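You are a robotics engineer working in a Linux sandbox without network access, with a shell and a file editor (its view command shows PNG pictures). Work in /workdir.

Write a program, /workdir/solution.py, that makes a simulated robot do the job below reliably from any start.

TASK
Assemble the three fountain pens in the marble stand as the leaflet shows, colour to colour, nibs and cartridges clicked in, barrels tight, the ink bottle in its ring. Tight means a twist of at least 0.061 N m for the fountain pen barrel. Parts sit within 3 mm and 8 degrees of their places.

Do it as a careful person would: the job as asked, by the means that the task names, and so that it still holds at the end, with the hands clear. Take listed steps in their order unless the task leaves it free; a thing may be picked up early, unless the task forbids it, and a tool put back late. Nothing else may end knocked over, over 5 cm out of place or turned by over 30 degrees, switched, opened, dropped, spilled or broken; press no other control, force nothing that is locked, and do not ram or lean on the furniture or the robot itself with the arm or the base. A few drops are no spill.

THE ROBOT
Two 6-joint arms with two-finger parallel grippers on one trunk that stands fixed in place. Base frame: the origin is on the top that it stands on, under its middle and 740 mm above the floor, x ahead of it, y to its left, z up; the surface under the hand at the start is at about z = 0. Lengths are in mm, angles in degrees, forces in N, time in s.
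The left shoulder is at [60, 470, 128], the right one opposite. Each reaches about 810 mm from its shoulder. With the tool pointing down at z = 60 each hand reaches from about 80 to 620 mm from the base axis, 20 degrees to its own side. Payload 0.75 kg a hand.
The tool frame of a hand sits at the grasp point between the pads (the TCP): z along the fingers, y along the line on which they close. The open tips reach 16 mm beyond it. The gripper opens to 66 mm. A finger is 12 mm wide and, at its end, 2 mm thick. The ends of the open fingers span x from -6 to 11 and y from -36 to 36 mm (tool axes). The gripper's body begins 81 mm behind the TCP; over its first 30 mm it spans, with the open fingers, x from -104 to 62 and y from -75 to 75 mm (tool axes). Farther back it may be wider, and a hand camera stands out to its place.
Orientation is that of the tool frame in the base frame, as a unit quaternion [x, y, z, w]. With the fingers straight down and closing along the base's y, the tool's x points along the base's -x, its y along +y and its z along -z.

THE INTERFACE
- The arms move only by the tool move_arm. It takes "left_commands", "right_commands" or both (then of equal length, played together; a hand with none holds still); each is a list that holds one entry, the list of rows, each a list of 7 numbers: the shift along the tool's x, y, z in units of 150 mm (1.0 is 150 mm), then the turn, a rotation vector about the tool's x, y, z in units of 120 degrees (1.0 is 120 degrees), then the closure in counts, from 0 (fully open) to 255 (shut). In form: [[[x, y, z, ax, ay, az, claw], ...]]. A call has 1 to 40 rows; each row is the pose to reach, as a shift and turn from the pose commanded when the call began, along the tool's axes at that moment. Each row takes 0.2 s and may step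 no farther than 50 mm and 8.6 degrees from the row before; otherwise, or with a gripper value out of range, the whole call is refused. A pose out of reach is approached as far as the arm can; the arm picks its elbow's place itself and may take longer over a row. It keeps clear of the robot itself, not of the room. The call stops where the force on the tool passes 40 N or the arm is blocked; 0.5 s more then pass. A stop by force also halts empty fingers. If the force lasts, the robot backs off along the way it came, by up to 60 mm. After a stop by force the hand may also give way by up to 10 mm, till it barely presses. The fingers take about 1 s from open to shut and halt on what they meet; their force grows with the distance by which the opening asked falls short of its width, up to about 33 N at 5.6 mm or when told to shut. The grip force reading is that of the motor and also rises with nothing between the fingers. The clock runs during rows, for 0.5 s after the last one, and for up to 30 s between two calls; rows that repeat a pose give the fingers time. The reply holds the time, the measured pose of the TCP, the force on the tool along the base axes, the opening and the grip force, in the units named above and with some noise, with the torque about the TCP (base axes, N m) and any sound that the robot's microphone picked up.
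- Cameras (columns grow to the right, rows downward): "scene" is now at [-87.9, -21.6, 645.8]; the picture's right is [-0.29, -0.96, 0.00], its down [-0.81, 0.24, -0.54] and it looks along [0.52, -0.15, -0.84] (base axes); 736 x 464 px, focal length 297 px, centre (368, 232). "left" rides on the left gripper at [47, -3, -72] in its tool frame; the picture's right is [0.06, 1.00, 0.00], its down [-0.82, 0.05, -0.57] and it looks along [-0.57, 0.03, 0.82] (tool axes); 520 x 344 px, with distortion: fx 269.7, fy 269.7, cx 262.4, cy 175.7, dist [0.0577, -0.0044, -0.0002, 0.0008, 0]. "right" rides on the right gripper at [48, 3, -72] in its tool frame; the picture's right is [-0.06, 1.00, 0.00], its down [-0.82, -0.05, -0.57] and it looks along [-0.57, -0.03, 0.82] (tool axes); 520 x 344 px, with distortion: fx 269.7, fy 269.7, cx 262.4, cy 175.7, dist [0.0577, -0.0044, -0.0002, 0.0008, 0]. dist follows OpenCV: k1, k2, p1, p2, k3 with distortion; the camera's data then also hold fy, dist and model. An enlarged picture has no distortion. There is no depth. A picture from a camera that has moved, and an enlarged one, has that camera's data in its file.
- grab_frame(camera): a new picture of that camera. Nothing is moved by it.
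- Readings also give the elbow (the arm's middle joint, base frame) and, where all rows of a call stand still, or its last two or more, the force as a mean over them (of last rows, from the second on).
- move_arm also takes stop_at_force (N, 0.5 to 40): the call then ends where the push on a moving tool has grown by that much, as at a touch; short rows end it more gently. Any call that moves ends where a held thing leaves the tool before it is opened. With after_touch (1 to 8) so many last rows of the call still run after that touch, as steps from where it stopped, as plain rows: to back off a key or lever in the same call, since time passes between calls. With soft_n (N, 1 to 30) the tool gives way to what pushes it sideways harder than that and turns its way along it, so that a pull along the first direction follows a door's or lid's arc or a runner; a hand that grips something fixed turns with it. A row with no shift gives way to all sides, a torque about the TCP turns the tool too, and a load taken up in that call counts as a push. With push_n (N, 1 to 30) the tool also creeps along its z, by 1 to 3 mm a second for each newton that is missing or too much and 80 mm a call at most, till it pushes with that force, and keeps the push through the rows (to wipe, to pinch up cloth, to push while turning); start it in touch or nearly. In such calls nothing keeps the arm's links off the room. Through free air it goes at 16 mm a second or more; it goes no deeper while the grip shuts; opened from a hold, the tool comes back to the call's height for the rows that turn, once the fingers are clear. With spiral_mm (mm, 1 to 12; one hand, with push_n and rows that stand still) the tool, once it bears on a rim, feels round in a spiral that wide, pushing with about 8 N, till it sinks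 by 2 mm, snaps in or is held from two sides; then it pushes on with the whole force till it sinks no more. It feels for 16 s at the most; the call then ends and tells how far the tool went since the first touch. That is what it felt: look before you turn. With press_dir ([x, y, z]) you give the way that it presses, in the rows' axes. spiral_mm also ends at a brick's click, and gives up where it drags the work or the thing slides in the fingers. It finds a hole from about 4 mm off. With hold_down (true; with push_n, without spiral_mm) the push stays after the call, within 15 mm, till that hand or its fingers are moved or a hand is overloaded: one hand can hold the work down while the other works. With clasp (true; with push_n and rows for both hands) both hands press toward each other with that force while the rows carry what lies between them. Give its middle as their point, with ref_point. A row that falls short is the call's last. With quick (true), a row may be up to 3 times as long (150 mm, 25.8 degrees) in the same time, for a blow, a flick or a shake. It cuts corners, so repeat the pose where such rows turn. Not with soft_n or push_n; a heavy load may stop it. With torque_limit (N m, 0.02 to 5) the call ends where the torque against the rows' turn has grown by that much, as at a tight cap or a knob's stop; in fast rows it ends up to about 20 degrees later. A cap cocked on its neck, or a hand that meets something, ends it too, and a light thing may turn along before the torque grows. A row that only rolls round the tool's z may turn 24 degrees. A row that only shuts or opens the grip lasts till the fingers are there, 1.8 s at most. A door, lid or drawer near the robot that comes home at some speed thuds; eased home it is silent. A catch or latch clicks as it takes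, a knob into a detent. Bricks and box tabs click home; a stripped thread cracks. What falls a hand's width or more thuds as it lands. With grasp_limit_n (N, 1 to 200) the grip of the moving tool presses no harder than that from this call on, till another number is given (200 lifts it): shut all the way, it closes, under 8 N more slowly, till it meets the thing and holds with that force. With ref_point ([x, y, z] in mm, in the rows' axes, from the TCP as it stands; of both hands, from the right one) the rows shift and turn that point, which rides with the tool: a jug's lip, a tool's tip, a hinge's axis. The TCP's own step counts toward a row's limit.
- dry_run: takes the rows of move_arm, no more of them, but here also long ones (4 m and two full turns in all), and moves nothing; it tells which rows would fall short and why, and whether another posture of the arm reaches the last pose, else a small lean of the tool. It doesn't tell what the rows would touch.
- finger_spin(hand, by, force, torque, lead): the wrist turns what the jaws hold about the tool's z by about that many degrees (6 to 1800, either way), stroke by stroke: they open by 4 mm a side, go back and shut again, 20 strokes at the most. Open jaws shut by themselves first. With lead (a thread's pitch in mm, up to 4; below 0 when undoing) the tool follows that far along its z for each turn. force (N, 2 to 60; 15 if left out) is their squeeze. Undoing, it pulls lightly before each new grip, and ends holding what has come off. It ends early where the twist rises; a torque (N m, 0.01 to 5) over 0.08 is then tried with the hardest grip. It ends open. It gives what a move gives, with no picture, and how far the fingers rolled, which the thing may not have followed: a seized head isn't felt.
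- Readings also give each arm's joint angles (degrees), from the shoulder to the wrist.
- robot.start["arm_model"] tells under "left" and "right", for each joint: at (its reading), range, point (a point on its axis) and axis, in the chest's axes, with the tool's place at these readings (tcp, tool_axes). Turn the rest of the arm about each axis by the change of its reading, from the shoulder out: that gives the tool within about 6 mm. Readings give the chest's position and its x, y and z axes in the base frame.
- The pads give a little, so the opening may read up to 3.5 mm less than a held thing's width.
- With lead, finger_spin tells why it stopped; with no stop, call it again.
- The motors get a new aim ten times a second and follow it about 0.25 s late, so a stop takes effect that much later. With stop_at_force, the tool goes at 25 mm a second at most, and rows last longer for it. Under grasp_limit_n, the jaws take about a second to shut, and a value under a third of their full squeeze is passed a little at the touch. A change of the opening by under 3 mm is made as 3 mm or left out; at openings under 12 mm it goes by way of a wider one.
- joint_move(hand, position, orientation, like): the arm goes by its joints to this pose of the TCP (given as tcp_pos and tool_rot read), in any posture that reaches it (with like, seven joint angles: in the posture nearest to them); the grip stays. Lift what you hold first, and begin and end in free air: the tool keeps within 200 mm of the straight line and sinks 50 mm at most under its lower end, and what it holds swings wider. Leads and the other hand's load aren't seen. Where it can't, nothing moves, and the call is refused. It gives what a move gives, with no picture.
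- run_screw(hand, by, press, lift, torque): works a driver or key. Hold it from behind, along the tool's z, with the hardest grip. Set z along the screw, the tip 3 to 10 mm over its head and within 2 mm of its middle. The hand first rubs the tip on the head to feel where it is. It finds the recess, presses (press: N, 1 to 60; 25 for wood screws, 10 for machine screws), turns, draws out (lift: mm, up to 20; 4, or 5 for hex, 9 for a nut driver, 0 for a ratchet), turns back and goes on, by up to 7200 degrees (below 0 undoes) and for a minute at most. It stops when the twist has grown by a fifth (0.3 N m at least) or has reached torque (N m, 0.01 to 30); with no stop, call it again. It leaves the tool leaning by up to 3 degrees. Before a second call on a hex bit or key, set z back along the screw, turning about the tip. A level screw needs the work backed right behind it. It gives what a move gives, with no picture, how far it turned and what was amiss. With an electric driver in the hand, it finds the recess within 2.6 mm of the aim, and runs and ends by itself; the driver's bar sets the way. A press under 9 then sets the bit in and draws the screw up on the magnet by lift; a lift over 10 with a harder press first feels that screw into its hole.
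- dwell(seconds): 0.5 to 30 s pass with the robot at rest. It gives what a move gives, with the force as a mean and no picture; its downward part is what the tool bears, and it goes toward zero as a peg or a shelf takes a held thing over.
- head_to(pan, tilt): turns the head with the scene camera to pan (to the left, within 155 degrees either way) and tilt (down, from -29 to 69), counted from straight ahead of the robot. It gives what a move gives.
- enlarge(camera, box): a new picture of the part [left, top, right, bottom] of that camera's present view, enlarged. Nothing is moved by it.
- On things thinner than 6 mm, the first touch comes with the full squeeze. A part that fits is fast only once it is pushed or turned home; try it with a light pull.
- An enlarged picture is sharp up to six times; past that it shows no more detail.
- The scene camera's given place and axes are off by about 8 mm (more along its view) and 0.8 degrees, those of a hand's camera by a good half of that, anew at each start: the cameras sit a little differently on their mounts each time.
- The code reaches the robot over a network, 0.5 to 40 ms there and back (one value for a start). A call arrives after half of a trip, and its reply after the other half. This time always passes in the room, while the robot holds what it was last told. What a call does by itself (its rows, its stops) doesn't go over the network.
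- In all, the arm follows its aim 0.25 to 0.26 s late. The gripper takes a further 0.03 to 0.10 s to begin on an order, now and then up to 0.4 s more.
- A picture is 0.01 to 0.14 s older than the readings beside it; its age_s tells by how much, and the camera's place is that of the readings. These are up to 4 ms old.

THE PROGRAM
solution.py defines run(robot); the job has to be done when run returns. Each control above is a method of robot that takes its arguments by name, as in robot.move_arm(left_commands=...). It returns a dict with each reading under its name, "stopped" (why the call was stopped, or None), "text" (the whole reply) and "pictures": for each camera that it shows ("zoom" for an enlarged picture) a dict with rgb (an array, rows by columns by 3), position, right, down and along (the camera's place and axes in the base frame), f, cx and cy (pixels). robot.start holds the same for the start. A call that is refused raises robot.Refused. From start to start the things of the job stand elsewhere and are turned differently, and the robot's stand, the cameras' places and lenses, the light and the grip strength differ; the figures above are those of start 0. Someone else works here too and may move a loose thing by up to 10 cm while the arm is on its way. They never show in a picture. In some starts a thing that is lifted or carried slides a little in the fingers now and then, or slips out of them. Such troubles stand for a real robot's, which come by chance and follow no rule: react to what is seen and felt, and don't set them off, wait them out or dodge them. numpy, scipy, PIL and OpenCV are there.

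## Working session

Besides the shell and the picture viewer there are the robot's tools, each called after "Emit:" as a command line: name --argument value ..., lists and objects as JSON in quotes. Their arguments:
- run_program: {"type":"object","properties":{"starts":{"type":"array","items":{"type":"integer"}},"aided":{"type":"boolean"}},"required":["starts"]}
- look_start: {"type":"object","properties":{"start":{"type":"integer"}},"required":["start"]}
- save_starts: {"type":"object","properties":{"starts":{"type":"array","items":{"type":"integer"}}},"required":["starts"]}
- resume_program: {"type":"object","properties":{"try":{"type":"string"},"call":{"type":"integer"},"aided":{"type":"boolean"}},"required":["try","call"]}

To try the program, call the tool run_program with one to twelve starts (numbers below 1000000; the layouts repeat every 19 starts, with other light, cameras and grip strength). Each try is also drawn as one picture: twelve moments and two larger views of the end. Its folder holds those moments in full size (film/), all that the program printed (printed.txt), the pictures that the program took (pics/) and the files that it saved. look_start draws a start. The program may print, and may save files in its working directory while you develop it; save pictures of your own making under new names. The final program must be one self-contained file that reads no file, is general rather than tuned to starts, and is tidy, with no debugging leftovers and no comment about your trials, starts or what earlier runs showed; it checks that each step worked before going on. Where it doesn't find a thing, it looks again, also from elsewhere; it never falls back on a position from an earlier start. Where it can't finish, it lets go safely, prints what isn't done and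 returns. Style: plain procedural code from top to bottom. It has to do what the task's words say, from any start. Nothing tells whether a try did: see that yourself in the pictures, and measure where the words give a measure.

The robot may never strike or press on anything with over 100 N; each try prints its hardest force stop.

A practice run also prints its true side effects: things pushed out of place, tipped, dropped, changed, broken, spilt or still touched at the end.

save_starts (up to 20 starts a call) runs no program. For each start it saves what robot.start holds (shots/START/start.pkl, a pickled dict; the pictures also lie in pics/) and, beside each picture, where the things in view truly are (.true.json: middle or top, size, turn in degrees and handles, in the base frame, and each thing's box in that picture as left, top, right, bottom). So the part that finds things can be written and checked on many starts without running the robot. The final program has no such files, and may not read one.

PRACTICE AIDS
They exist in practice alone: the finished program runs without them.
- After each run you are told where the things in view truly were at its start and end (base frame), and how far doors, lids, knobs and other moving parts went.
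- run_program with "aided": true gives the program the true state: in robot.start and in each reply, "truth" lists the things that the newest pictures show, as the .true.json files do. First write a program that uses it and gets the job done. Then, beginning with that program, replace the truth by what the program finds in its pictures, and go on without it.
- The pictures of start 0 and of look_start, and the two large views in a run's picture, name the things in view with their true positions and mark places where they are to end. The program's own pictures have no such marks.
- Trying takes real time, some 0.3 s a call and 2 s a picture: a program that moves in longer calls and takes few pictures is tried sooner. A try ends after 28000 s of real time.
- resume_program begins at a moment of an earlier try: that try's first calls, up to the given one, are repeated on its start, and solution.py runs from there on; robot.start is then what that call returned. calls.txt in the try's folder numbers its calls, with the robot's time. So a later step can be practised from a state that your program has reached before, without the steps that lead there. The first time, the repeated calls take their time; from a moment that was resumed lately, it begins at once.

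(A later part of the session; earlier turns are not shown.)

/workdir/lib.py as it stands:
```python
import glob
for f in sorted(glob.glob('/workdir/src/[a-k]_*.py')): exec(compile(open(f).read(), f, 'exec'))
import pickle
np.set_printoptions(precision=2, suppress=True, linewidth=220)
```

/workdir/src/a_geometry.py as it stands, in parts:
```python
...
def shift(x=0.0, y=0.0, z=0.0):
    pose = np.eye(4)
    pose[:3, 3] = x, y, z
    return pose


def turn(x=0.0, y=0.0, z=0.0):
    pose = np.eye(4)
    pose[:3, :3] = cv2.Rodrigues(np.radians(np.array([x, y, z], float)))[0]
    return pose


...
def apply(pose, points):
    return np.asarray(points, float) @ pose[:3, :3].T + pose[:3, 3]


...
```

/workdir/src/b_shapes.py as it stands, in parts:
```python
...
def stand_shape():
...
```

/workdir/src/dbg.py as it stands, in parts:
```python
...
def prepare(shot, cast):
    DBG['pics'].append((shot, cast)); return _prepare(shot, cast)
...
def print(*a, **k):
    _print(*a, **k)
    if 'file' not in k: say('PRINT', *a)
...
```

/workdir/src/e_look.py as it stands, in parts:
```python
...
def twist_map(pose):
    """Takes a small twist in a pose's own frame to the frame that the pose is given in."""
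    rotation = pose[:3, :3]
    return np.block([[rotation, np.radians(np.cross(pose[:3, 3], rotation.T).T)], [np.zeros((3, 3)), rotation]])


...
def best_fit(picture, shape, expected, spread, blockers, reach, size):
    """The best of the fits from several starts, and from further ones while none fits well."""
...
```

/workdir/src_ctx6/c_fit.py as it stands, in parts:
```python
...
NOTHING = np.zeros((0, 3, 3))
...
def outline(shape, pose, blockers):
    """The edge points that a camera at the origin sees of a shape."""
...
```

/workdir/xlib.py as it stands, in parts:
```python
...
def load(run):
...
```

```bash
cd /workdir; cat src/g_find.py src/h_hands.py
```

```text
# ---------------------------------------------------------------- finding things from afar

def wide_picture(cell, camera, focal_length):
    """One sharp picture of the middle of a camera's view, put together from four enlarged ones."""
    whole = cell['first_pictures'][camera]
    x, y = whole['cx'], whole['cy']
    height, width = np.array(whole['rgb'].shape[:2]) * min(whole['f'] / focal_length, 0.46)
    rows = [[cell['robot'].enlarge(camera=camera, box=[float(v) for v in (left, top, left + width, top + height)])['pictures']['zoom']
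             for left in (x - width, x)] for top in (y - height, y)]
    return prepare({**rows[0][0], 'rgb': np.vstack([np.hstack([shot['rgb'] for shot in row]) for row in rows])}, cell['cast'][camera])


def on_plane(picture, where, height):
    """The point at a height that a pixel shows."""
    ray = picture['pose'][:3, :3] @ np.r_[(where - picture['centre']) / picture['f'], 1]
    return picture['pose'][:3, 3] + ray * (height - picture['pose'][2, 3]) / ray[2]


def distinct(found, apart):
    """Sorts (score, pose, ...) with the best first, and leaves out what lies near a better one."""
    found = sorted(found, key=lambda entry: -entry[0])
    return [a for k, a in enumerate(found) if all(norm(a[1][:3, 3] - b[1][:3, 3]) > apart for b in found[:k])]


def flat_places(picture, height, inside, outside, yaws):
    """Where a flat pattern with bare table around it lies at a height, as (score, pose), the best first."""
    grid = np.moveaxis(np.mgrid[-100:660:4, -540:540:4, height:height + 1], 0, -1)[:, :, 0]
    covered = sample(picture['maps'][[RED, BLUE, YELLOW, WHITE]].max(0), pixels(picture, apply(inv(picture['pose']), grid)))
    covered[gaps(grid * [1, 1, 0] + [0, 0, 20], FURNITURE[1:]) < 25] = 0
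    around = np.moveaxis(np.mgrid[-260:261:4, -260:261:4, 0:1], 0, -1)[:, :, 0]
    found = []
    for yaw in yaws:
        x, y, _ = np.moveaxis(apply(turn(z=-yaw), around), -1, 0)
        plus, minus = inside(x, y), outside(x, y)
        score = cv2.filter2D(covered, -1, (plus / plus.sum() - 1.5 * minus / minus.sum()).astype(np.float32), borderType=cv2.BORDER_REPLICATE)
        place = grid[np.unravel_index(score.argmax(), score.shape)]
        found.append((score.max(), shift(*place[:2]) @ turn(z=yaw)))
    return distinct(found, 60)


def find_leaflet(picture):
    """The leaflet leans back from a straight lower edge; the hands have to keep off it."""
    def sheet(x, y):
        return (x > 0) & (x < 24) & (np.abs(y) < 210)

    def beside(x, y):
        return (x > -24) & (x < np.where(np.abs(y) > 214, 24, 0)) & (np.abs(y) < 255)

    score, pose = flat_places(picture, 0, sheet, beside, range(-45, 46, 2))[0]
    return pose if score > 0.4 else None


def find_stand(cell, picture):
    """Finds the stand, and takes out of the picture as much of the camera's error as the stand tells."""
    stand = cell['stand']

    def slab(x, y):
        return (np.abs(x) < 114) & (np.abs(y) < 38)

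    def beside(x, y):
        return (np.abs(x) < 140) & (np.abs(y) < 64) & ((np.abs(x) > 126) | (np.abs(y) > 50))

    results = []
    for (_, pose), flip in product(flat_places(picture, 14, slab, beside, range(0, 180, 4))[:3], (0, 180)):
        expected = inv(picture['pose']) @ pose @ turn(z=flip)
        start = slide_onto(picture, stand['shape'], expected, NOTHING, 20)[0]
        spread = np.diag(np.square([15, 15, 15, 1, 1, 4.0]))
        results.append(fit([(picture, stand['shape'], NOTHING)], expected, spread, start, ((8, False), (5, False), (3, False), (2, False), (1, True))))
    best = max(results, key=lambda result: result['match'])
    if best['match'] < 0.5:
        return False
    pose = picture['pose'] @ best['pose']
    ray = pose[:3, 3] - picture['pose'][:3, 3]
    correction = -ray * pose[2, 3] / ray[2]
    place = pose[:3, 3] + correction
    if stand['pose'] is not None and norm(place - stand['pose'][:3, 3]) < 8:
        correction += stand['pose'][:3, 3] - place
    picture['pose'] = shift(*correction) @ picture['pose']
    put_thing(cell, stand, upright(shift(*correction) @ pose, 0))
    return True


def sightings(picture, part, postures, solids):
    """Where a part may be in one of these postures, as (score, pose, posture), the best first. A posture holds the part's
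    pose over the origin, how deep it is sunk, and whether something known has to bear it."""
    likeness = cv2.blur(picture['maps'][part['colour']], (4, 4))
    tiles = cv2.dilate(likeness, np.ones((20, 20), np.uint8))[10::20, 10::20] > 0.6
    eye, to_camera, found = picture['pose'][:3, 3], inv(picture['pose']), []

    def under(pixel, pose, height):
        point = apply(pose, (0, 0, height))
        return shift(*on_plane(picture, pixel, point[2]) - point) @ pose

    for seed in np.argwhere(tiles)[:, ::-1] * 20 + 10:
        places = np.array([on_plane(picture, seed, height) for height in (1, 60)])
        if norm(places[1, :2] - (250, 0)) > 560 or all(is_hidden(place[None], eye, solids) for place in places):
            continue
        for posture in postures:
            pose, sunk, borne = posture
            axis = np.array([(0, 0, z) for z in np.linspace(sunk + 2, part['length'] - 2, 3)])
            pose = under(seed, pose, max(axis[1, 2], part['middle']))
            if borne and gaps(apply(pose, axis[1:] if pose[2, 2] > 0 else axis[:2]), solids).min() > part['radius'] + 8:
                continue
            seen, score = slide_onto(picture, above(part['shape'], sunk), to_camera @ pose, NOTHING, 18)
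            pose = under(pixels(picture, apply(seen, axis[1])), pose, axis[1, 2])
            if score > 0.2 and not is_hidden(apply(pose, axis), eye, solids):
                found.append((score, pose, posture))
    checked = []
    for score, pose, posture in distinct(found, 10)[:5 if len(postures) < 3 else 16]:
        tipping = 2 + lean_of(pose) / 15
        view, spread = (picture, above(part['shape'], posture[1]), NOTHING), np.diag(np.square([3, 3, 3, tipping, tipping, 20]))
        result = fit([view], to_camera @ pose, spread, to_camera @ pose, ((2, False), (1, False), (1, True)))
        checked.append((score + result['match'], pose, posture))
    return distinct(checked, 10)


def at_home(part):
    return shift(z=part['home'][0]), part['home'][1], False


def find_together(cell, picture, parts, spans):
    """The poses of upright parts that stand these distances apart, as they do in a holder."""
    best, solids = (0, None), obstacles(cell)
    for choice in product(*[sightings(picture, part, [at_home(part)], solids) for part in parts]):
        poses = [entry[1] for entry in choice]
        misfits = np.abs(np.subtract(spans_of(poses), spans))
        best = max(best, (sum(entry[0] - 0.7 for entry in choice) - misfits.sum() / 20, poses), key=lambda entry: entry[0])
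    return best[1]


def spans_of(poses):
    return sorted(norm(a[:2, 3] - b[:2, 3]) for a, b in combinations(poses, 2))


def add_holder(cell, picture, row, height):
    """A holder has two rows of three holes; its parts stand in one, and the other is darker than the table."""
    places = np.array([part['pose'][:3, 3] for part in row]) * [1, 1, 0]
    along = np.linalg.svd(places - places.mean(0))[2][0]
    poses = [shift(*places.mean(0)) @ turn(z=heading_of(along) + side) @ shift(x=29) for side in (-90, 90)]
    holes = [pixels(picture, apply(inv(picture['pose']) @ pose, [(30, y, 32) for y in (-45, 0, 45)])) for pose in poses]
    darkest = cv2.erode(picture['rgb'].min(2), np.ones((9, 9), np.uint8))
    holder = new_thing('holder', length=height, pose=poses[sample(darkest, np.array(holes)).max(1).argmin()])
    cell['things'].append(holder)
    return holder


def survey(cell, picture):
    """Looks in a picture for the parts whose places are not known yet."""
    for kind, height in (('barrel', 32), ('cartridge', 32), ('nib', 54)):
        row = [part for part in cell['parts'] if part['kind'] == kind and part['pose'] is None]
        poses = len(row) == 3 and find_together(cell, picture, row, (45, 45, 90))
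        if poses:
            for part, pose in zip(row, poses):
                part['pose'] = pose
            holders = [thing for thing in cell['things'] if thing['kind'] == 'holder' and thing['length'] == height]
            holder = holders[0] if holders else add_holder(cell, picture, row, height)
            for part in row:
                part['on'] = holder
    for part in cell['parts']:
        if part['kind'] in ('cap', 'bottle') and part['pose'] is None:
            part['pose'] = (find_together(cell, picture, [part], ()) or [None])[0]


# ---------------------------------------------------------------- choosing a hand and a grasp

TILTS = (0, -15, -30, -42, 15, 30, -54, 54, -66, 66, -78, -90)
OUT_OF_REACH, CRAMPED = 30, 45


def grasp_pose(part, around, tilt):
    """Where the tool takes a part: turned around its axis and tilted from it, the fingertips no lower than what it lies on."""
    held = part['pose'] @ turn(z=around) @ shift(z=part['hold'])
    pose = held @ turn(y=180 + tilt) @ shift(-3, 0, -10)
    return shift(z=max(0, held[2, 3] - part['width'] / 2 - apply(pose, [(-1.2, 0, 16), (8.7, 0, 16)])[:, 2].min()) * lies(part)) @ pose


def ways_around(part, tilt):
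    """The sides from which the fingers can take a part: any or a cap's flats if it stands, from above if it lies."""
    if lies(part):
        return [heading_of(part['pose'][2, :2]) + (180 if tilt < 0 else 0)]
    return range(30, 360, 60) if part['kind'] == 'cap' else range(0, 360, 15)


def lift_of(part):
    """How far a part has to be lifted to come clear of what it stands in or on."""
    return 12 + max(part['sunk'], part['on']['pose'][2, 3] + part['on']['length'] - part['pose'][2, 3] if part['on'] else 0)


def gape_for(part):
    """How wide the fingers are opened to go around a part."""
    return part['width'] + (10 if lies(part) else 18)


def pick_burden(arm, part, grasp, solids):
    """How awkward a grasp is. In the last resort the fingertips have to find their way in beside a loose part."""
    if reserve(arm, shift(z=lift_of(part)) @ grasp) < 2:
        return np.inf
    balls = hand_balls(gape_for(part))
    cost = burden(arm, [shift(z=4 * lies(part)) @ grasp, grasp @ shift(z=-50)], balls, solids)
    if cost == np.inf and part['on'] is None:
        return CRAMPED + burden(arm, [grasp @ shift(z=-13), grasp @ shift(z=-50)], balls, solids)
    return cost


def best_turn(arm, part, grip, seat, solids):
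    """How awkward it is to put a part in at the best turn about the seat's axis, and that turn. The camera has to see the seat."""
    if (seat @ inv(grip) @ arm['mount'])[2, 2] > (0.25 if part['kind'] in ('cap', 'bottle') else 0.05):
        return np.inf, 0
    balls, options = hand_balls(part['width'] + 12), []
    for yaw in range(0, 360, 60 if part['kind'] == 'cap' else 15):
        tool = seat @ turn(z=yaw) @ inv(grip)
        options.append((burden(arm, [tool, shift(z=part['entry'] + 15) @ tool, tool @ shift(z=-30)], balls, solids), yaw))
    return min(options)


def choose_grasp(cell, part, arms, solids):
    """How awkward the easiest way to take a part and put it in is, and the hand, side and tilt for it.
    Where no grasp serves for both, it is the easiest way to take the part at all."""
    best = np.inf, None
    for tilt, arm in product(TILTS, arms):
        cost = abs(tilt) / 15 + (tilt > 0) + 0.5 * (arm is not cell['arm'])
        if cost < best[0]:
            picking, around = min((pick_burden(arm, part, grasp_pose(part, around, tilt), solids), around) for around in ways_around(part, tilt))
            if cost + picking < best[0]:
                grip = inv(grasp_pose(part, around, tilt)) @ part['pose']
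                total = cost + picking + min(best_turn(arm, part, grip, seat_of(cell, part), solids)[0], OUT_OF_REACH)
                best = min(best, (total, (arm, around, tilt)), key=lambda entry: entry[0])
    return best
```

```bash
cd /workdir; cat src/j_work.py src/k_job.py
```

```text
# ---------------------------------------------------------------- taking a part

def go_and_see(cell, arm, part, grasp):
    """Goes to where the hand sees a part from 50 mm short of the grasp, and measures it."""
    set_jaws(cell, arm, gape_for(part) + (8 if lies(part) else 18))
    travel(cell, arm, grasp @ shift(z=-50))
    look(cell, arm, part, (8, 8, 3, 2, 2, 30 if part['kind'] == 'cap' else 1))


def close_in(cell, arm, part, grasp_of):
    """Brings the open fingers around a part, with a close look on the way."""
    set_jaws(cell, arm, gape_for(part))
    travel(cell, arm, grasp_of() @ shift(z=-42))
    move(cell, arm, grasp_of() @ shift(z=-24), 8)
    look(cell, arm, part, (1.5, 1.5, 1.5, 1.5, 1.5, 3 if part['kind'] == 'cap' else 0.5))
    move(cell, arm, grasp_of() @ shift(z=-15), 5)
    if creep(cell, arm, grasp_of(), 15 * grasp_of()[:3, 2]) > 4:
        raise Setback('something is in the way of the fingers')


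def shut_on(cell, arm, part, force):
    if not part['width'] - 3.5 < set_jaws(cell, arm, 0, grasp_limit_n=force) < part['width'] + 3.5:
        raise Setback('the fingers did not close on it')


def plan_grasp(cell, part, arms):
    plan = choose_grasp(cell, part, arms, obstacles(cell, part))[1]
    if plan is None:
        cell['missing'] = part
        raise Setback('the fingers cannot get at it')
    return plan


def fetch(cell, part):
    """Takes a part and lifts it clear."""
    arm, around, tilt = plan_grasp(cell, part, cell['arms'])
    make_ready(cell, arm)
    go_and_see(cell, arm, part, grasp_pose(part, around, tilt))
    _, around, tilt = plan_grasp(cell, part, [arm])
    close_in(cell, arm, part, lambda: grasp_pose(part, around, tilt))
    grasp, lift = grasp_pose(part, around, tilt), lift_of(part)
    off = apply(inv(tool_pose(cell, arm)), grasp[:3, 3])
    shut_on(cell, arm, part, 200)
    part.update(grip=shift(off[0], 0, off[2]) @ inv(grasp) @ part['pose'], on=None, sunk=0, sought=[], fumbles=0)
    arm['load'] = part
    move(cell, arm, shift(z=lift) @ tool_pose(cell, arm), 5)


def let_go(cell, arm):
    """Takes off the push, opens the fingers and draws them back."""
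    part = arm['load']
    relax(cell, arm)
    part['pose'], part['grip'], arm['load'] = tool_pose(cell, arm) @ part['grip'], None, None
    set_jaws(cell, arm, part['width'] + 14)
    move(cell, arm, tool_pose(cell, arm) @ shift(z=-35), 7)


def set_down(cell, arm):
    """Sets the load on a free spot of the table, turned so that it is easy to take from there to its seat."""
    part, solids, balls = arm['load'], obstacles(cell), hand_balls(arm['load']['width'] + 14)
    held = tool_pose(cell, arm) @ part['grip']
    ends = apply(held, [(0, 0, 0), (0, 0, part['length'])])
    resting = shift(*-ends.mean(0)[:2], part['radius'] * np.sin(np.radians(lean_of(held))) - ends[:, 2].min()) @ held
    spots = [(min(gaps(np.array([x, y, 20]), solids[1:]), 90) - np.hypot(x - 250, y) / 20, shift(x, y)) for x in range(80, 441, 30) for y in range(-330, 331, 30)]
    best = np.inf, None
    for (room, spot), yaw in product(distinct(spots, 45)[:10], range(0, 360, 30)):
        pose = spot @ turn(z=yaw) @ resting
        tool = pose @ inv(part['grip'])
        cost = burden(arm, [shift(z=5) @ tool, shift(z=40) @ tool], balls, solids) + 8 * ramp(room, 70, 30)
        if cost < best[0] and best[0] > 12:
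            cost += min(choose_grasp(cell, {**part, 'pose': pose}, cell['arms'], solids)[0], 2 * OUT_OF_REACH)
            best = min(best, (cost, tool), key=lambda entry: entry[0])
    if best[1] is None:
        raise Setback('there is no room to set it down')
    travel(cell, arm, shift(z=30) @ best[1])
    creep(cell, arm, shift(z=-4) @ best[1], np.array([0, 0, -34]))
    cell['missing'] = part
    let_go(cell, arm)


# ---------------------------------------------------------------- putting a part in

def view_of(cell, arm, target, pose):
    """How much of a target's outline the camera sees from a tool pose; what lies near the load's lower end counts most."""
    frame = {'f': HAND_F, 'centre': HAND_CENTRE, 'rgb': np.empty((344, 520, 0))}
    seen = inv(pose @ arm['mount']) @ target['pose']
    marks = in_picture(frame, outline(above(target['shape'], target['sunk']), seen, in_the_way(cell, arm, pose, target)), seen, False)
    mouth = apply(seat_of(cell, arm['load']), (0, 0, arm['load']['entry']))
    return marks['weight'] @ (0.2 + (norm(apply(target['pose'], marks['point']) - mouth, axis=1) < 40))


def side_view(cell, arm, target, hover):
    """A pose beside the hovering one, and no farther from it than need be, from which the camera sees the target well."""
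    balls, solids = hand_balls(opening(cell, arm), arm['load']), obstacles(cell)
    least_gap, best = min(5, clearance(arm, [hover], balls, solids).min() - 1), (0, hover)
    for radius, yaw in [(0, 0), *product((16, 26, 50, 80), range(0, 360, 45))]:
        pose = turn(z=yaw) @ shift(radius, 0, 4) @ turn(z=-yaw) @ hover
        if (radius < 50 or best[0] < 90) and reserve(arm, pose) > 2 and clearance(arm, straight(hover, pose, 15), balls, solids).min() > least_gap:
            best = max(best, (view_of(cell, arm, target, pose) / (1 + radius / 150), pose), key=lambda entry: entry[0])
    return best[1]


def look_at_target(cell, arm, target, touched):
    """Measures what is to take the load. A pen that the load has touched may hang on it; it is then to go down with it."""
    look(cell, arm, target, (4, 4, 2, 1, 1, 2), [shift(z=11) @ target['pose']] * (touched and target is not cell['stand']))
    rise = target['pose'][2, 3] - target['seat'][0]
    if rise > 6:
        put_thing(cell, target, shift(z=-rise) @ target['pose'])


def height_over(cell, arm, seat):
    return (inv(seat) @ tool_pose(cell, arm) @ arm['load']['grip'])[2, 3]


def is_down(cell, arm, seat):
    """Whether the load is past the rim of what takes it."""
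    return arm['load']['fast'] or height_over(cell, arm, seat) < (3.5 if arm['load']['kind'] in ('cap', 'bottle') else 7)


def lower(cell, arm, seat, start):
    """Lowers the load from a height over its seat with a light push, and wriggles it where it catches on a rim."""
    grip = arm['load']['grip']
    move(cell, arm, seat @ shift(z=start) @ inv(grip), 5)
    creep(cell, arm, seat @ shift(z=-3) @ inv(grip), -(start + 3) * seat[:3, 2], grip[:3, 3])
    for angle in (8, 16, 8):
        if not is_down(cell, arm, seat):
            play(cell, arm, [arm['aim'] @ turn(z=angle * share) for share in (0.5, 1, 0.5, 0, -0.5, -1, -0.5, 0)])


def push(cell, arm, seat, force):
    """Pushes the load straight toward its seat."""
    grip = arm['load']['grip']
    press(cell, arm, seat @ shift(z=height_over(cell, arm, seat)) @ inv(grip), grip[:3, 3], -force * seat[:3, 2])


def click_in(cell, arm, seat):
    """Pushes harder and harder until the load is heard to snap in."""
    for force in (8, 12, 16, 20, 25):
        if not arm['load']['fast']:
            push(cell, arm, seat, force)
    if not arm['load']['fast']:
        raise Setback('it did not click in')


def is_in(cell, part):
    """Whether a part has clicked in or, if it is not one that clicks, was last seen in its seat."""
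    if part['fast'] or part['kind'] in CLICKING or part['grip'] is not None:
        return part['fast']
    off = inv(seat_of(cell, part)) @ part['pose']
    return norm(off[:2, 3]) < 8 and abs(off[2, 3]) < (7 if part['kind'] == 'barrel' else 4) and lean_of(off) < 8


def put_in(cell, arm):
    """Carries the load to its seat and puts it in. Where it lands on a rim, lifts it, looks and aims again."""
    part, target = arm['load'], target_of(cell, arm['load'])
    put_thing(cell, target, upright(target['pose'], target['seat'][0], target['length']))
    cost, yaw = best_turn(arm, part, part['grip'], seat_of(cell, part), obstacles(cell))
    if cost == np.inf or part['fumbles'] > 2:
        set_down(cell, arm)
        raise Setback('it has to be taken anew')
    top = start = part['entry'] + 13
    for count, (ahead, aside) in enumerate(((0, 0), (0, 0), (-1, 0), (0, 1), (0, -1), (1, 0))):
        if count and view_of(cell, arm, target, tool_pose(cell, arm)) < 25:
            move(cell, arm, shift(z=top - start) @ tool_pose(cell, arm), 5)
            start = top
        if start == top:
            travel(cell, arm, side_view(cell, arm, target, seat_of(cell, part) @ turn(z=yaw) @ shift(z=top) @ inv(part['grip'])))
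        look_at_target(cell, arm, target, count > 0)
        look_at_load(cell, arm)
        seat = shift(*tool_pose(cell, arm)[:2, :2] @ (ahead, aside)) @ seat_of(cell, part) @ turn(z=yaw)
        lower(cell, arm, seat, start)
        if is_down(cell, arm, seat):
            break
        start = height_over(cell, arm, seat) + 9
        relax(cell, arm)
        move(cell, arm, shift(z=9) @ tool_pose(cell, arm), 3)
    else:
        raise Setback(f'it stuck {start - 9:.0f} mm above its seat')
    if part['kind'] in CLICKING:
        click_in(cell, arm, seat)
    part.update(on=target, sunk=part['seat'][1])
    let_go(cell, arm)
    look(cell, arm, part, (2, 2, 3, 1, 1, 3))
    if not is_in(cell, part):
        raise Setback('it is not down on its seat')


# ---------------------------------------------------------------- screwing a barrel on

TIGHT, WRIST_FRICTION = 0.061, 0.045  # N m
THREAD = 1080  # degrees from the thread's start to its end, at 1 mm a turn


def turning_pose(barrel, angle, tilt):
    """Where the tool holds a barrel that it has turned clockwise by an angle."""
    return barrel['pose'] @ turn(z=-angle) @ shift(z=barrel['hold']) @ turn(y=180 + tilt) @ shift(z=-10)


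def choose_stroke(cell, barrel):
    """The hand, tilt and angles of a long stroke round the barrel, as nearly from above as the arms reach."""
    balls, solids, best = hand_balls(barrel['width'] + 12), obstacles(cell, barrel), (0, None)
    for tilt, arm in product((0, -8, -16, -28), cell['arms']):
        poses = [turning_pose(barrel, angle, tilt) for angle in range(0, 360, 5)]
        free = [min(reserve(arm, pose), reserve(arm, pose @ shift(z=-50)) + 6) > 10 for pose in poses] & (clearance(arm, poses, balls, solids).min(1) > 4)
        for first in range(72):
            count = np.r_[np.roll(free, -first)[:61], False].argmin()
            worth = count * (1 + tilt / 50) * (1.3 if arm is cell['arm'] else 1)
            if count > 10 and worth > best[0]:
                best = worth, (arm, tilt, 5 * np.arange(first, first + count))
    return best[1]


def twist(cell, arm, path):
    """Turns the hand along a path. Gives the torque that it then holds about its own axis, in N m:
    the mean of the reading and of what the wrist's lag behind its command tells."""
    follow(cell, arm, path)
    lag = np.radians(joints(arm, arm['aim'])[5] - present_joints(cell, arm)[5])
    return (STIFFNESS[5] * lag - tool_pose(cell, arm)[:3, 2] @ cell['now'][arm['name'] + '_torque']) / 2


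def stroke(cell, arm, barrel, path):
    """Turns a held barrel along a path in steps of 5 degrees, two at a time near the thread's end, and tells whether it has
    come tight: the wrist then holds, three times in a row, the torque asked on top of its own friction."""
    done, high = 0, 0
    while done < len(path) and high < 3:
        piece = path[done:done + (2 if high or barrel['turned'] > THREAD - 45 else 8)]
        high = high + 1 if twist(cell, arm, piece) > TIGHT + WRIST_FRICTION else 0
        done += len(piece)
        barrel['turned'] += 5 * len(piece)
    return high == 3


def tighten(cell, barrel):
    """Turns a barrel, stroke by stroke, until it is tight, and checks that it has gone all the way down."""
    put_thing(cell, barrel, upright(barrel['pose'], barrel['pose'][2, 3], barrel['length'] / 2))
    plan = choose_stroke(cell, barrel)
    if plan is None:
        raise Setback('no hand can turn it')
    arm, tilt, angles = plan
    make_ready(cell, arm)
    go_and_see(cell, arm, barrel, turning_pose(barrel, angles[0], tilt))
    close_in(cell, arm, barrel, lambda: turning_pose(barrel, angles[0], tilt))
    for turned in range(0, 1900, angles[-1] - angles[0]):
        path = [shift(z=-min(THREAD, turned + angle - angles[0]) / 360) @ turning_pose(barrel, angle, tilt) for angle in angles]
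        shut_on(cell, arm, barrel, 28)
        barrel['fast'] = True
        tight = stroke(cell, arm, barrel, path)
        set_jaws(cell, arm, barrel['width'] + 12)
        if tight:
            break
        follow(cell, arm, path[::-1])
        move(cell, arm, path[0])
    relax(cell, arm)
    move(cell, arm, tool_pose(cell, arm) @ shift(z=-40), 7)
    look(cell, arm, barrel, (2, 2, 3, 1, 1, 1))
    if not tight or barrel['turned'] < 0.75 * THREAD or barrel['pose'][2, 3] > barrel['seat'][0] + 5:
        raise Setback('it did not come tight at the end of its thread')


# ---------------------------------------------------------------- the job

def new_cell(robot):
    start = robot.start
    parts = [new_thing(kind, colour) for kind in ('cap', 'nib', 'cartridge', 'barrel') for colour in COLOURS] + [new_thing('bottle', BLACK)]
    stand, leaflet = new_thing('stand', shape=stand_shape(), fast=True), new_thing('leaflet')
    return {'robot': robot, 'now': start, 'first_pictures': start['pictures'], 'arms': [new_arm(name, start) for name in ('left', 'right')], 'arm': None,
            'stand': stand, 'leaflet': leaflet, 'parts': parts, 'things': [stand, leaflet, *parts], 'pens': {}, 'missing': None, 'upset': False,
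            'cast': {camera: colour_cast(shot) for camera, shot in start['pictures'].items()}}


def back_off(cell, arm):
    """Gets a hand, and its load, away from whatever it was working on."""
    part, tool = arm['load'], tool_pose(cell, arm)
    arm['tried'].append(tool)
    if part and not holds(cell, arm):
        part.update(pose=shift(*tool[:2, 3]), grip=None, on=None, sunk=0)
        cell['missing'], arm['load'] = part, None
    elif part and part['fast']:
        let_go(cell, arm)
    elif part:
        part.update(on=None, sunk=0, fumbles=part['fumbles'] + 1)
    with suppress(Setback):
        relax(cell, arm)
        if arm['load']:
            move(cell, arm, shift(z=np.clip(145 - (tool @ part['grip'])[2, 3], 0, 60)) @ tool, 7)
        elif tool[2, 3] < 220:
            set_jaws(cell, arm, max(opening(cell, arm) + 8, 26))
            move(cell, arm, tool_pose(cell, arm) @ shift(z=-45), 7)
    jump(cell, arm, resting_aim(cell, arm))


def persist(cell, name, step, *arguments):
    """Does a step, and after a setback backs off and does what remains of it. Tells whether it got done."""
    for arm in cell['arms']:
        arm['tried'] = []
    for _ in range(10):
        try:
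            if cell['upset']:
                command(cell, 'dwell', seconds=1)
                for arm in cell['arms']:
                    back_off(cell, arm)
                cell['upset'] = False
            step(cell, *arguments)
            return True
        except (Setback, cell['robot'].Refused) as setback:
            print(f'{name}: {setback}')
            cell['upset'] = True
    return False


def assemble(cell, part):
    if part['pose'] is None or cell['missing']:
        find_again(cell, cell['missing'] or part)
    if not is_in(cell, part):
        if part['grip'] is None:
            fetch(cell, part)
        put_in(cell, cell['arm'])
    target = target_of(cell, part)
    part.update(on=target, sunk=part['seat'][1])
    if part['kind'] == 'barrel':
        tighten(cell, part)
    if part['kind'] == 'cap':
        cell['pens'][part['colour']] = part
    if part['kind'] in CLICKING:
        rise = part['seat'][0] - target['seat'][0]
        target.update(shape=joined([target['shape'], placed(part['shape'], shift(z=rise))]), length=rise + part['length'])
        cell['things'] = [thing for thing in cell['things'] if thing is not part]
    part['fast'] = True


def clear_hands(cell):
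    """Sets down what a hand still holds, and takes both hands away."""
    for arm in cell['arms']:
        if arm['load']:
            set_down(cell, arm)
        park(cell, arm)
    cell['missing'] = None


def run(robot):
    cell, undone = new_cell(robot), []
    found = persist(cell, 'looking round', find_everything)
    for part in cell['parts']:
        if not found or any(other['colour'] == part['colour'] for other in undone):
            undone.append(part)
        elif not persist(cell, name_of(part), assemble, part):
            undone.append(part)
            persist(cell, 'clearing the hands', clear_hands)
    persist(cell, 'clearing the hands', clear_hands)
    print('Not done: ' + ', '.join(map(name_of, undone)) if undone else 'The three pens and the bottle are in the stand.')
```

```bash
cd /workdir; cat src/dbg.py
```

```text
# ---- development aids
import pickle, time, os, traceback
np.set_printoptions(precision=1, suppress=True, linewidth=220)
DBG = {'n': 0, 'log': [], 'm': 0, 'truth': None, 'cell': None, 'pics': [], 'last': None, 'out': open('trace.txt', 'w'), 't0': time.time()}
def say(*a): print('[%d]' % DBG['n'], *a, file=DBG['out'], flush=True)
_fit = fit
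def fit(views, expected, spread, start, stages=STAGES):
    r = _fit(views, expected, spread, start, stages); r['view'] = views[-1]; return r
def draw(r, name):
    picture, shape, blockers = r['view']
    im = np.clip(picture['rgb'], 0, 255).astype(np.uint8).copy()
    m = in_picture(picture, outline(shape, r['pose'], blockers), r['pose'], False)
    if len(m['point']):
        m = find_edges(picture, m, 2, True); miss = misfit(picture, m, r['pose'])[0]
        for p, ok in zip(m['pixel'], (np.abs(miss) < 1) & (m['clear'] > .3)):
            cv2.circle(im, (int(p[0] * 8), int(p[1] * 8)), 5, (0, 255, 0) if ok else (255, 0, 255), -1, cv2.LINE_AA, 3)
    for c, w in (((255, 255, 255), 3), ((0, 0, 0), 1)): cv2.putText(im, '%s c%d m%.2f L%d' % (name, DBG['n'], r['match'], r['length']), (4, 16), 0, .5, c, w)
    cv2.imwrite('fit_%s.jpg' % name, im[:, :, ::-1])
class Spy:
    def __init__(s, robot): s.r = robot; s.start = robot.start; s.Refused = robot.Refused; DBG['truth'] = robot.start.get('truth')
    def __getattr__(s, name):
        def call(**k):
            c = DBG['cell']; aims = {a['name']: a['aim'] for a in c['arms']}
            r = getattr(s.r, name)(**k); DBG['n'] += 1
            if 'truth' in r: DBG['truth'] = r['truth']
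            DBG['log'].append(dict(name=name, args=k, aims=aims, r={a: b for a, b in r.items() if a not in ('pictures', 'truth')}))
            if r.get('stopped'): say('   STOP: %s' % r['stopped'][:90], r['left_tcp_pos'], r['right_tcp_pos'])
            for l in r['text'].split('\n'):
                if l.startswith('heard'): say('   ', l)
            return r
        return call
def true_of(thing, pose):
    T = DBG['truth']
    if not T: return ''
    T = T['things'] if isinstance(T, dict) else T
    c = [t for t in T if {'cap': 'pen cap'}.get(thing['kind'], thing['kind']) in t['name']]
    if not c: return ''
    mid = apply(pose, (0, 0, PARTS.get(thing['kind'], {'length': 48})['length'] / 2))
    t = min(c, key=lambda t: norm(np.array(t['centre']) - mid)); return 'est-true %s tilt %s' % (mid - t['centre'], t['tilt'])
def save(tag):
    pickle.dump({k: v for k, v in DBG['cell'].items() if k not in ('robot', 'now')}, open('cell_%s.pkl' % tag, 'wb')); say('saved', tag)
_prepare = prepare
def prepare(shot, cast):
    DBG['pics'].append((shot, cast)); return _prepare(shot, cast)
_measure = measure
def measure(cell, arm, shape, expected, spread, blockers):
    DBG['pics'] = []; r = _measure(cell, arm, shape, expected, spread, blockers); DBG['m'] += 1; DBG['last'] = r
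    if 'view' in r:
        draw(r, '%03d' % DBG['m']); t = DBG['thing']
        pickle.dump(dict(kind=t['kind'], colour=t['colour'], length=t['length'], sunk=t['sunk'], held=t is arm['load'], shots=DBG['pics'], expected=expected, spread=spread, blockers=blockers.astype(np.float32), result=r['pose'], match=r['match'], camera=tool_pose(cell, arm) @ arm['mount'], mount=arm['mount'], truth=DBG['truth']), open('m_%03d.pkl' % DBG['m'], 'wb'))
    return r
_look = look
def look(cell, arm, thing, doubt, *a, **k):
    DBG['thing'] = thing; p = thing['pose']; h = (0, 0, thing['length'])
    try: return _look(cell, arm, thing, doubt, *a, **k)
    finally: say('  look #%d %s m%.2f L%d moved %s lean %s yaw %.1f' % (DBG['m'], name_of(thing), DBG['last']['match'], DBG['last'].get('length', 0), apply(thing['pose'], h) - apply(p, h), np.degrees(thing['pose'][:2, 2]), to_twist(inv(p) @ thing['pose'])[5]), true_of(thing, thing['pose']))
_look_at_load = look_at_load
def look_at_load(cell, arm, *a, **k):
    t = DBG['thing'] = arm['load']; g = t['grip']
    try: return _look_at_load(cell, arm, *a, **k)
    finally: say('  load #%d m%.2f tip moved %s turn %s' % (DBG['m'], DBG['last']['match'], (t['grip'] - g)[:3, 3], to_twist(t['grip'] @ inv(g))[3:]), true_of(t, tool_pose(cell, arm) @ t['grip']))
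def state(cell, arm):
    r = cell['now']; h = arm['name']; return 'F %s w %.1f g %.0f' % (np.array(r[h + '_force']), r[h + '_width'], r[h + '_grasp_force'])
def traced(name, after=None, before=None):
    f = globals()[name]
    def g(*a, **k):
        if before: say(name, before(*a, **k))
        r = f(*a, **k)
        if after: say('  ' + name, after(r, *a, **k))
        return r
    globals()[name] = g
def at_seat(cell, arm, seat): return '%s %s' % (to_twist(inv(seat) @ tool_pose(cell, arm) @ arm['load']['grip']), state(cell, arm))
_persist = persist
def persist(cell, name, step, *a):
    if DBG.get('skip'):
        if name.replace(' ', '_') != DBG['skip']: return True
        DBG['skip'] = None
    if a: save(name.replace(' ', '_')); say('===', name, 't=%.0f real %.0f' % (cell['now']['clock'], time.time() - DBG['t0']))
    if a and not cell['missing']: plan_trouble(cell, a[0])
    r = _persist(cell, name, step, *a)
    if not r and CONF.get('stop'): raise SystemError('gave up')
    return r
CONF = eval(open('/workdir/conf.txt').read())
def plan_trouble(cell, part):
    rng = np.random.default_rng([int(1000 * abs(cell['first_pictures']['scene']['position'][0])), CONF.get('seed', 0), len(part['kind']), part['colour']])
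    DBG['drop'] = None
    if rng.random() < CONF.get('drop', {}).get(part['kind'], 0):
        DBG['drop'] = ('creep', rng.integers(0, 14)) if rng.random() < CONF.get('creep', 0.25) else ('travel', rng.random() ** 1.5)
    if rng.random() < CONF.get('move', {}).get(part['kind'], 0):
        d = turn(z=rng.random() * 360)[:2, 0] * rng.uniform(30, 100); say('BELIEF MOVED', d); seen_at(cell, part, shift(*d) @ part['pose'])
_follow = follow
def follow(cell, arm, path, settle=0):
    d = DBG.get('drop'); load = arm['load']
    if d and load and d[0] == 'creep' and DBG.get('creeping'): DBG['drop'] = 'creep', d[1] - 1
    if d and load and (settle and d[0] == 'travel' or d[0] == 'creep' and DBG.get('creeping') and d[1] <= 0):
        k = int(d[1] * (len(path) - 1)) if settle else 0; DBG['drop'] = None
        if k: _follow(cell, arm, path[:k])
        say('DROP', name_of(load), d, 'at', (tool_pose(cell, arm) @ load['grip'])[:3, 3])
        arm['load'] = None; arm['claw'] = int(255 * (1 - (load['width'] + 8) / 66)); _follow(cell, arm, path[k:k + 4], 2); set_jaws(cell, arm, 0); arm['load'] = load
        raise Setback('dropped on purpose')
    _follow(cell, arm, path, settle)
_creep = creep
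def creep(*a):
    DBG['creeping'] = True
    try: return _creep(*a)
    finally: DBG['creeping'] = False
def truths(thing):
    T = DBG['truth'] or []; T = T['things'] if isinstance(T, dict) else T
    return [t for t in T if {'cap': 'pen cap'}.get(thing['kind'], thing['kind']) in t['name']]
_sightings = sightings
def sightings(picture, part, postures, solids):
    t0 = time.time(); r = _sightings(picture, part, postures, solids)
    if len(postures) > 2 or len(postures) > 1 and r:
        cv2.imwrite('search_%d.jpg' % DBG['n'], np.clip(picture['rgb'], 0, 255).astype(np.uint8)[:, :, ::-1])
        pickle.dump(dict(shots=DBG['pics'][-1], pose=picture['pose'], part={**part, 'on': None}, solids=solids, truth=DBG['truth']), open('search_%d.pkl' % DBG['n'], 'wb'))
        say('  sightings %.0fs' % (time.time() - t0), *['%.2f %s %s |' % (s, apply(p, (0, 0, part['length'] / 2)), 'head %d' % heading_of(p[:3, 2]) if lean_of(p) > 30 else 'up') for s, p, _ in r[:3]])
        say('  truth', *[(t['centre'], t['tilt'], t['yaw']) for t in truths(part) if t['tilt'] > 5])
    return r
_find_again = find_again
def find_again(cell, thing):
    save('again_%d' % DBG['n']); return _find_again(cell, thing)
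traced('set_down', lambda r, cell, arm: '%s' % cell['missing']['pose'][:3, 3], lambda *a: '')
traced('side_view', lambda r, cell, arm, target, hover: 'off %s worth %.0f' % ((r - hover)[:3, 3], _view_of(cell, arm, target, r)))
_view_of = view_of
traced('plan_grasp', lambda r, cell, part, arms: '%s around %d tilt %d cost %.1f' % (r[0]['name'], r[1], r[2], choose_grasp(cell, part, [r[0]], obstacles(cell, part))[0]))
traced('calibrate', lambda r, cell, arm: '%s error %s mount %s' % (arm['name'], arm['error'], to_twist(inv(arm['stated_mount']) @ arm['mount'])))
_lack = lack
def lack(*a):
    r = _lack(*a); DBG.setdefault('lacks', []).append(r); return r
def lacks():
    L = DBG.pop('lacks', []); return ' '.join('%.1f,%.1f,%.0f' % tuple(v) for v in L[:-1])
traced('creep', lambda r, *a: 'left %.1f: %s' % (r, lacks()))
traced('lower', lambda r, cell, arm, seat, *a: at_seat(cell, arm, seat))
traced('push', lambda r, cell, arm, seat, force: '%d N ' % force + at_seat(cell, arm, seat))
traced('choose_stroke', lambda r, *a: r and (r[0]['name'], r[1], r[2][-1] - r[2][0]))
_twist = twist
def twist(*a):
    r = _twist(*a); DBG.setdefault('tw', []).append('%d:%d' % (5 * len(a[2]), 1000 * r)); return r
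traced('stroke', lambda r, cell, arm, barrel, path: '%s %s z %.1f %s' % (r, ' '.join(DBG.pop('tw')), tool_pose(cell, arm)[2, 3], state(cell, arm)))
_routes = routes
def routes(arm, start, goal):
    for k, p in enumerate(_routes(arm, start, goal)):
        DBG['route'] = k; yield p
_travel = travel
def travel(cell, arm, goal):
    try: return _travel(cell, arm, goal)
    finally:
        if DBG['route'] > 60: say('  travel tried', DBG['route'] + 1, 'to', goal[:3, 3])
_ls = least_squares
def least_squares(*a, **k):
    r = _ls(*a, **k); say('    misses', np.abs(r.fun[10:]).reshape(-1, 6).max(1)); return r
_new_cell = new_cell
def new_cell(robot):
    if robot.start['clock'] > 1:
        name, DBG['skip'] = (open('/workdir/resume.txt').read().split() + [None])[:2]
        cell = {**pickle.load(open('/workdir/' + name, 'rb')), 'robot': robot, 'now': robot.start}
        DBG['skip'] = DBG['skip'] or name.split('cell_')[1][:-4]
        DBG['cell'] = cell
    else: DBG['cell'] = _new_cell(robot)
    return DBG['cell']
_print = print
def print(*a, **k):
    _print(*a, **k)
    if 'file' not in k: say('PRINT', *a)
_run = run
def run(robot):
    try: _run(Spy(robot))
    except Exception: print(traceback.format_exc()[-400:]); say(traceback.format_exc())
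    finally: pickle.dump(DBG['log'], open('log.pkl', 'wb')); save('end'); say('end real %.0f' % (time.time() - DBG['t0']))
```

```bash
cd /workdir; cat > c1.py <<'E'
from lib import *
import sys,time
rng=np.random.default_rng(0)
variants={'d14':(14,[(0,0)]),'d14x':(14,[(0,0),(-30,0),(30,0)]),'d10x':(10,[(0,0),(-30,0),(30,0),(0,-30),(0,30)])}
tot={}
for d in sys.argv[1:]:
    m=pickle.load(open(d+'/m_001.pkl','rb')); shot,cast=m['shots'][0]; p=prepare(shot,cast)
    shape=stand_shape()
    for off in (0,25,40,50):
        e0=m['result']@shift(*(turn(z=rng.uniform(0,360))[:2,0]*off),rng.normal()*6)@turn(*rng.normal(size=3)*2)
        for name,(dd,gs) in variants.items():
            spread=np.diag(np.square([dd,dd,9,3,3,4.])); rs=[]; t0=time.time()
            for g in gs:
                e=e0@shift(*g)
                pts=outline(shape,e,NOTHING)['point']; lever=twist_map(inv(shift(*pts.mean(0))))[:3]; doubt=2.5*np.sqrt(np.linalg.eigvalsh(lever@spread@lever.T)[-1])+1
                rs.append(best_fit(p,shape,e,spread,m['blockers'],doubt*p['f']/apply(e,pts.mean(0))[2],np.ptp(pts,axis=0).max()))
            r=max(rs,key=support); err=norm((r['pose']-m['result'])[:3,3])
            tot.setdefault((name,off),[]).append('ok' if err<3 else '%.2f/%.0f'%(r['match'],err)); tot.setdefault((name,'t'),[]).append('%.0f'%(time.time()-t0))
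for k,v in sorted(tot.items(),key=str): print(k,*v)
E
time python3 c1.py runs/030_start*
```

```text
Still running in the background as job /tmp/bash_jobs.1000/b1b4bf5a6975 (pid 7402).
```

```bash
cd /workdir; echo "{'stop': True}" > conf.txt; ./build.sh dbg.py; echo runs/030_start35/cell_red_barrel.pkl > resume.txt; grep -n "===" runs/030_start35/trace.txt | tail -3; grep -n "===" runs/030_start51/trace.txt | tail -2; cat /tmp/bash_jobs.1000/b1b4bf5a6975/stdout
```

```text
121:[335] === blue cartridge t=534 real 422
136:[370] === yellow cartridge t=592 real 455
150:[404] === red barrel t=650 real 485
77:[226] === blue nib t=380 real 326
97:[281] === yellow nib t=474 real 387
```

Emit:
resume_program --try "runs/030_start35" --call 404 --aided true

```text
start 35: the program ran to its end; ended at 1446 s after 406 calls; force stops 0; side effects: none; picture: runs/033_start35/film.png
truly, at the start (base frame, mm): marble pen stand middle [181.0, 20.0, 24.0], turned -122.0 degrees; fountain pen cap middle [81.0, 253.0, 29.0], turned -112.0 degrees; fountain pen cap middle [307.0, 44.0, 29.0], turned 143.0 degrees; fountain pen cap middle [392.0, 144.0, 29.0], turned -38.0 degrees; ink bottle middle [396.0, -117.0, 27.0], turned 42.0 degrees; nib section middle [277.0, 236.0, 44.0], turned 95.0 degrees; ink cartridge middle [284.0, -314.0, 37.0], turned 124.0 degrees; fountain pen barrel middle [306.0, -245.0, 57.0], turned 124.0 degrees; nib section middle [270.0, 326.0, 44.0], turned 95.0 degrees; ink cartridge middle [258.0, -277.0, 37.0], turned 124.0 degrees; fountain pen barrel middle [331.0, -282.0, 57.0], turned 124.0 degrees; nib section middle [274.0, 281.0, 44.0], turned 95.0 degrees; ink cartridge middle [233.0, -240.0, 37.0], turned 124.0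 degrees; fountain pen barrel middle [280.0, -208.0, 57.0], turned 124.0 degrees; cartridge holder middle [283.0, -260.0, 16.0], turned -56.0 degrees; fountain pen leaflet middle [594.0, 17.0, 133.0], turned -98.0 degrees
truly, at the end (base frame, mm): marble pen stand middle [181.0, 20.0, 24.0], turned -122.0 degrees; fountain pen cap middle [228.0, 85.0, 53.0], turned 118.0 degrees; fountain pen cap middle [201.0, 40.0, 53.0], turned 58.0 degrees; fountain pen cap middle [173.0, -4.0, 53.0], turned 177.0 degrees; ink bottle middle [136.0, -50.0, 51.0], turned 168.0 degrees; fountain pen barrel middle [228.0, 85.0, 131.0], turned 30.0 degrees; fountain pen barrel middle [201.0, 40.0, 131.0], turned 149.0 degrees; fountain pen barrel middle [173.0, -4.0, 131.0], turned 61.0 degrees; letter block middle [247.0, 515.0, 21.0], turned -90.0 degrees; letter block middle [247.0, 565.0, 21.0], turned -90.0 degrees; letter block middle [313.0, 565.0, 21.0], turned -90.0 degrees; blue type tray middle [280.0, 540.0, 6.0], turned -90.0 degrees; nib holder middle [244.0, 279.0, 27.0], turned -85.0 degrees; thumb nut middle [405.0, 590.0, 7.0], turned 90.0 degrees; cartridge holder middle [281.0, -261.0, 16.0], turned -57.0 degrees; header stamp block middle [265.0, 770.0, 32.0], turned -90.0 degrees
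bottle: the right arm stopped: stopped in row 6 (right hand): the held thing left the tool; the commanded pose is now the measured one
The three pens and the bottle are in the stand.
```

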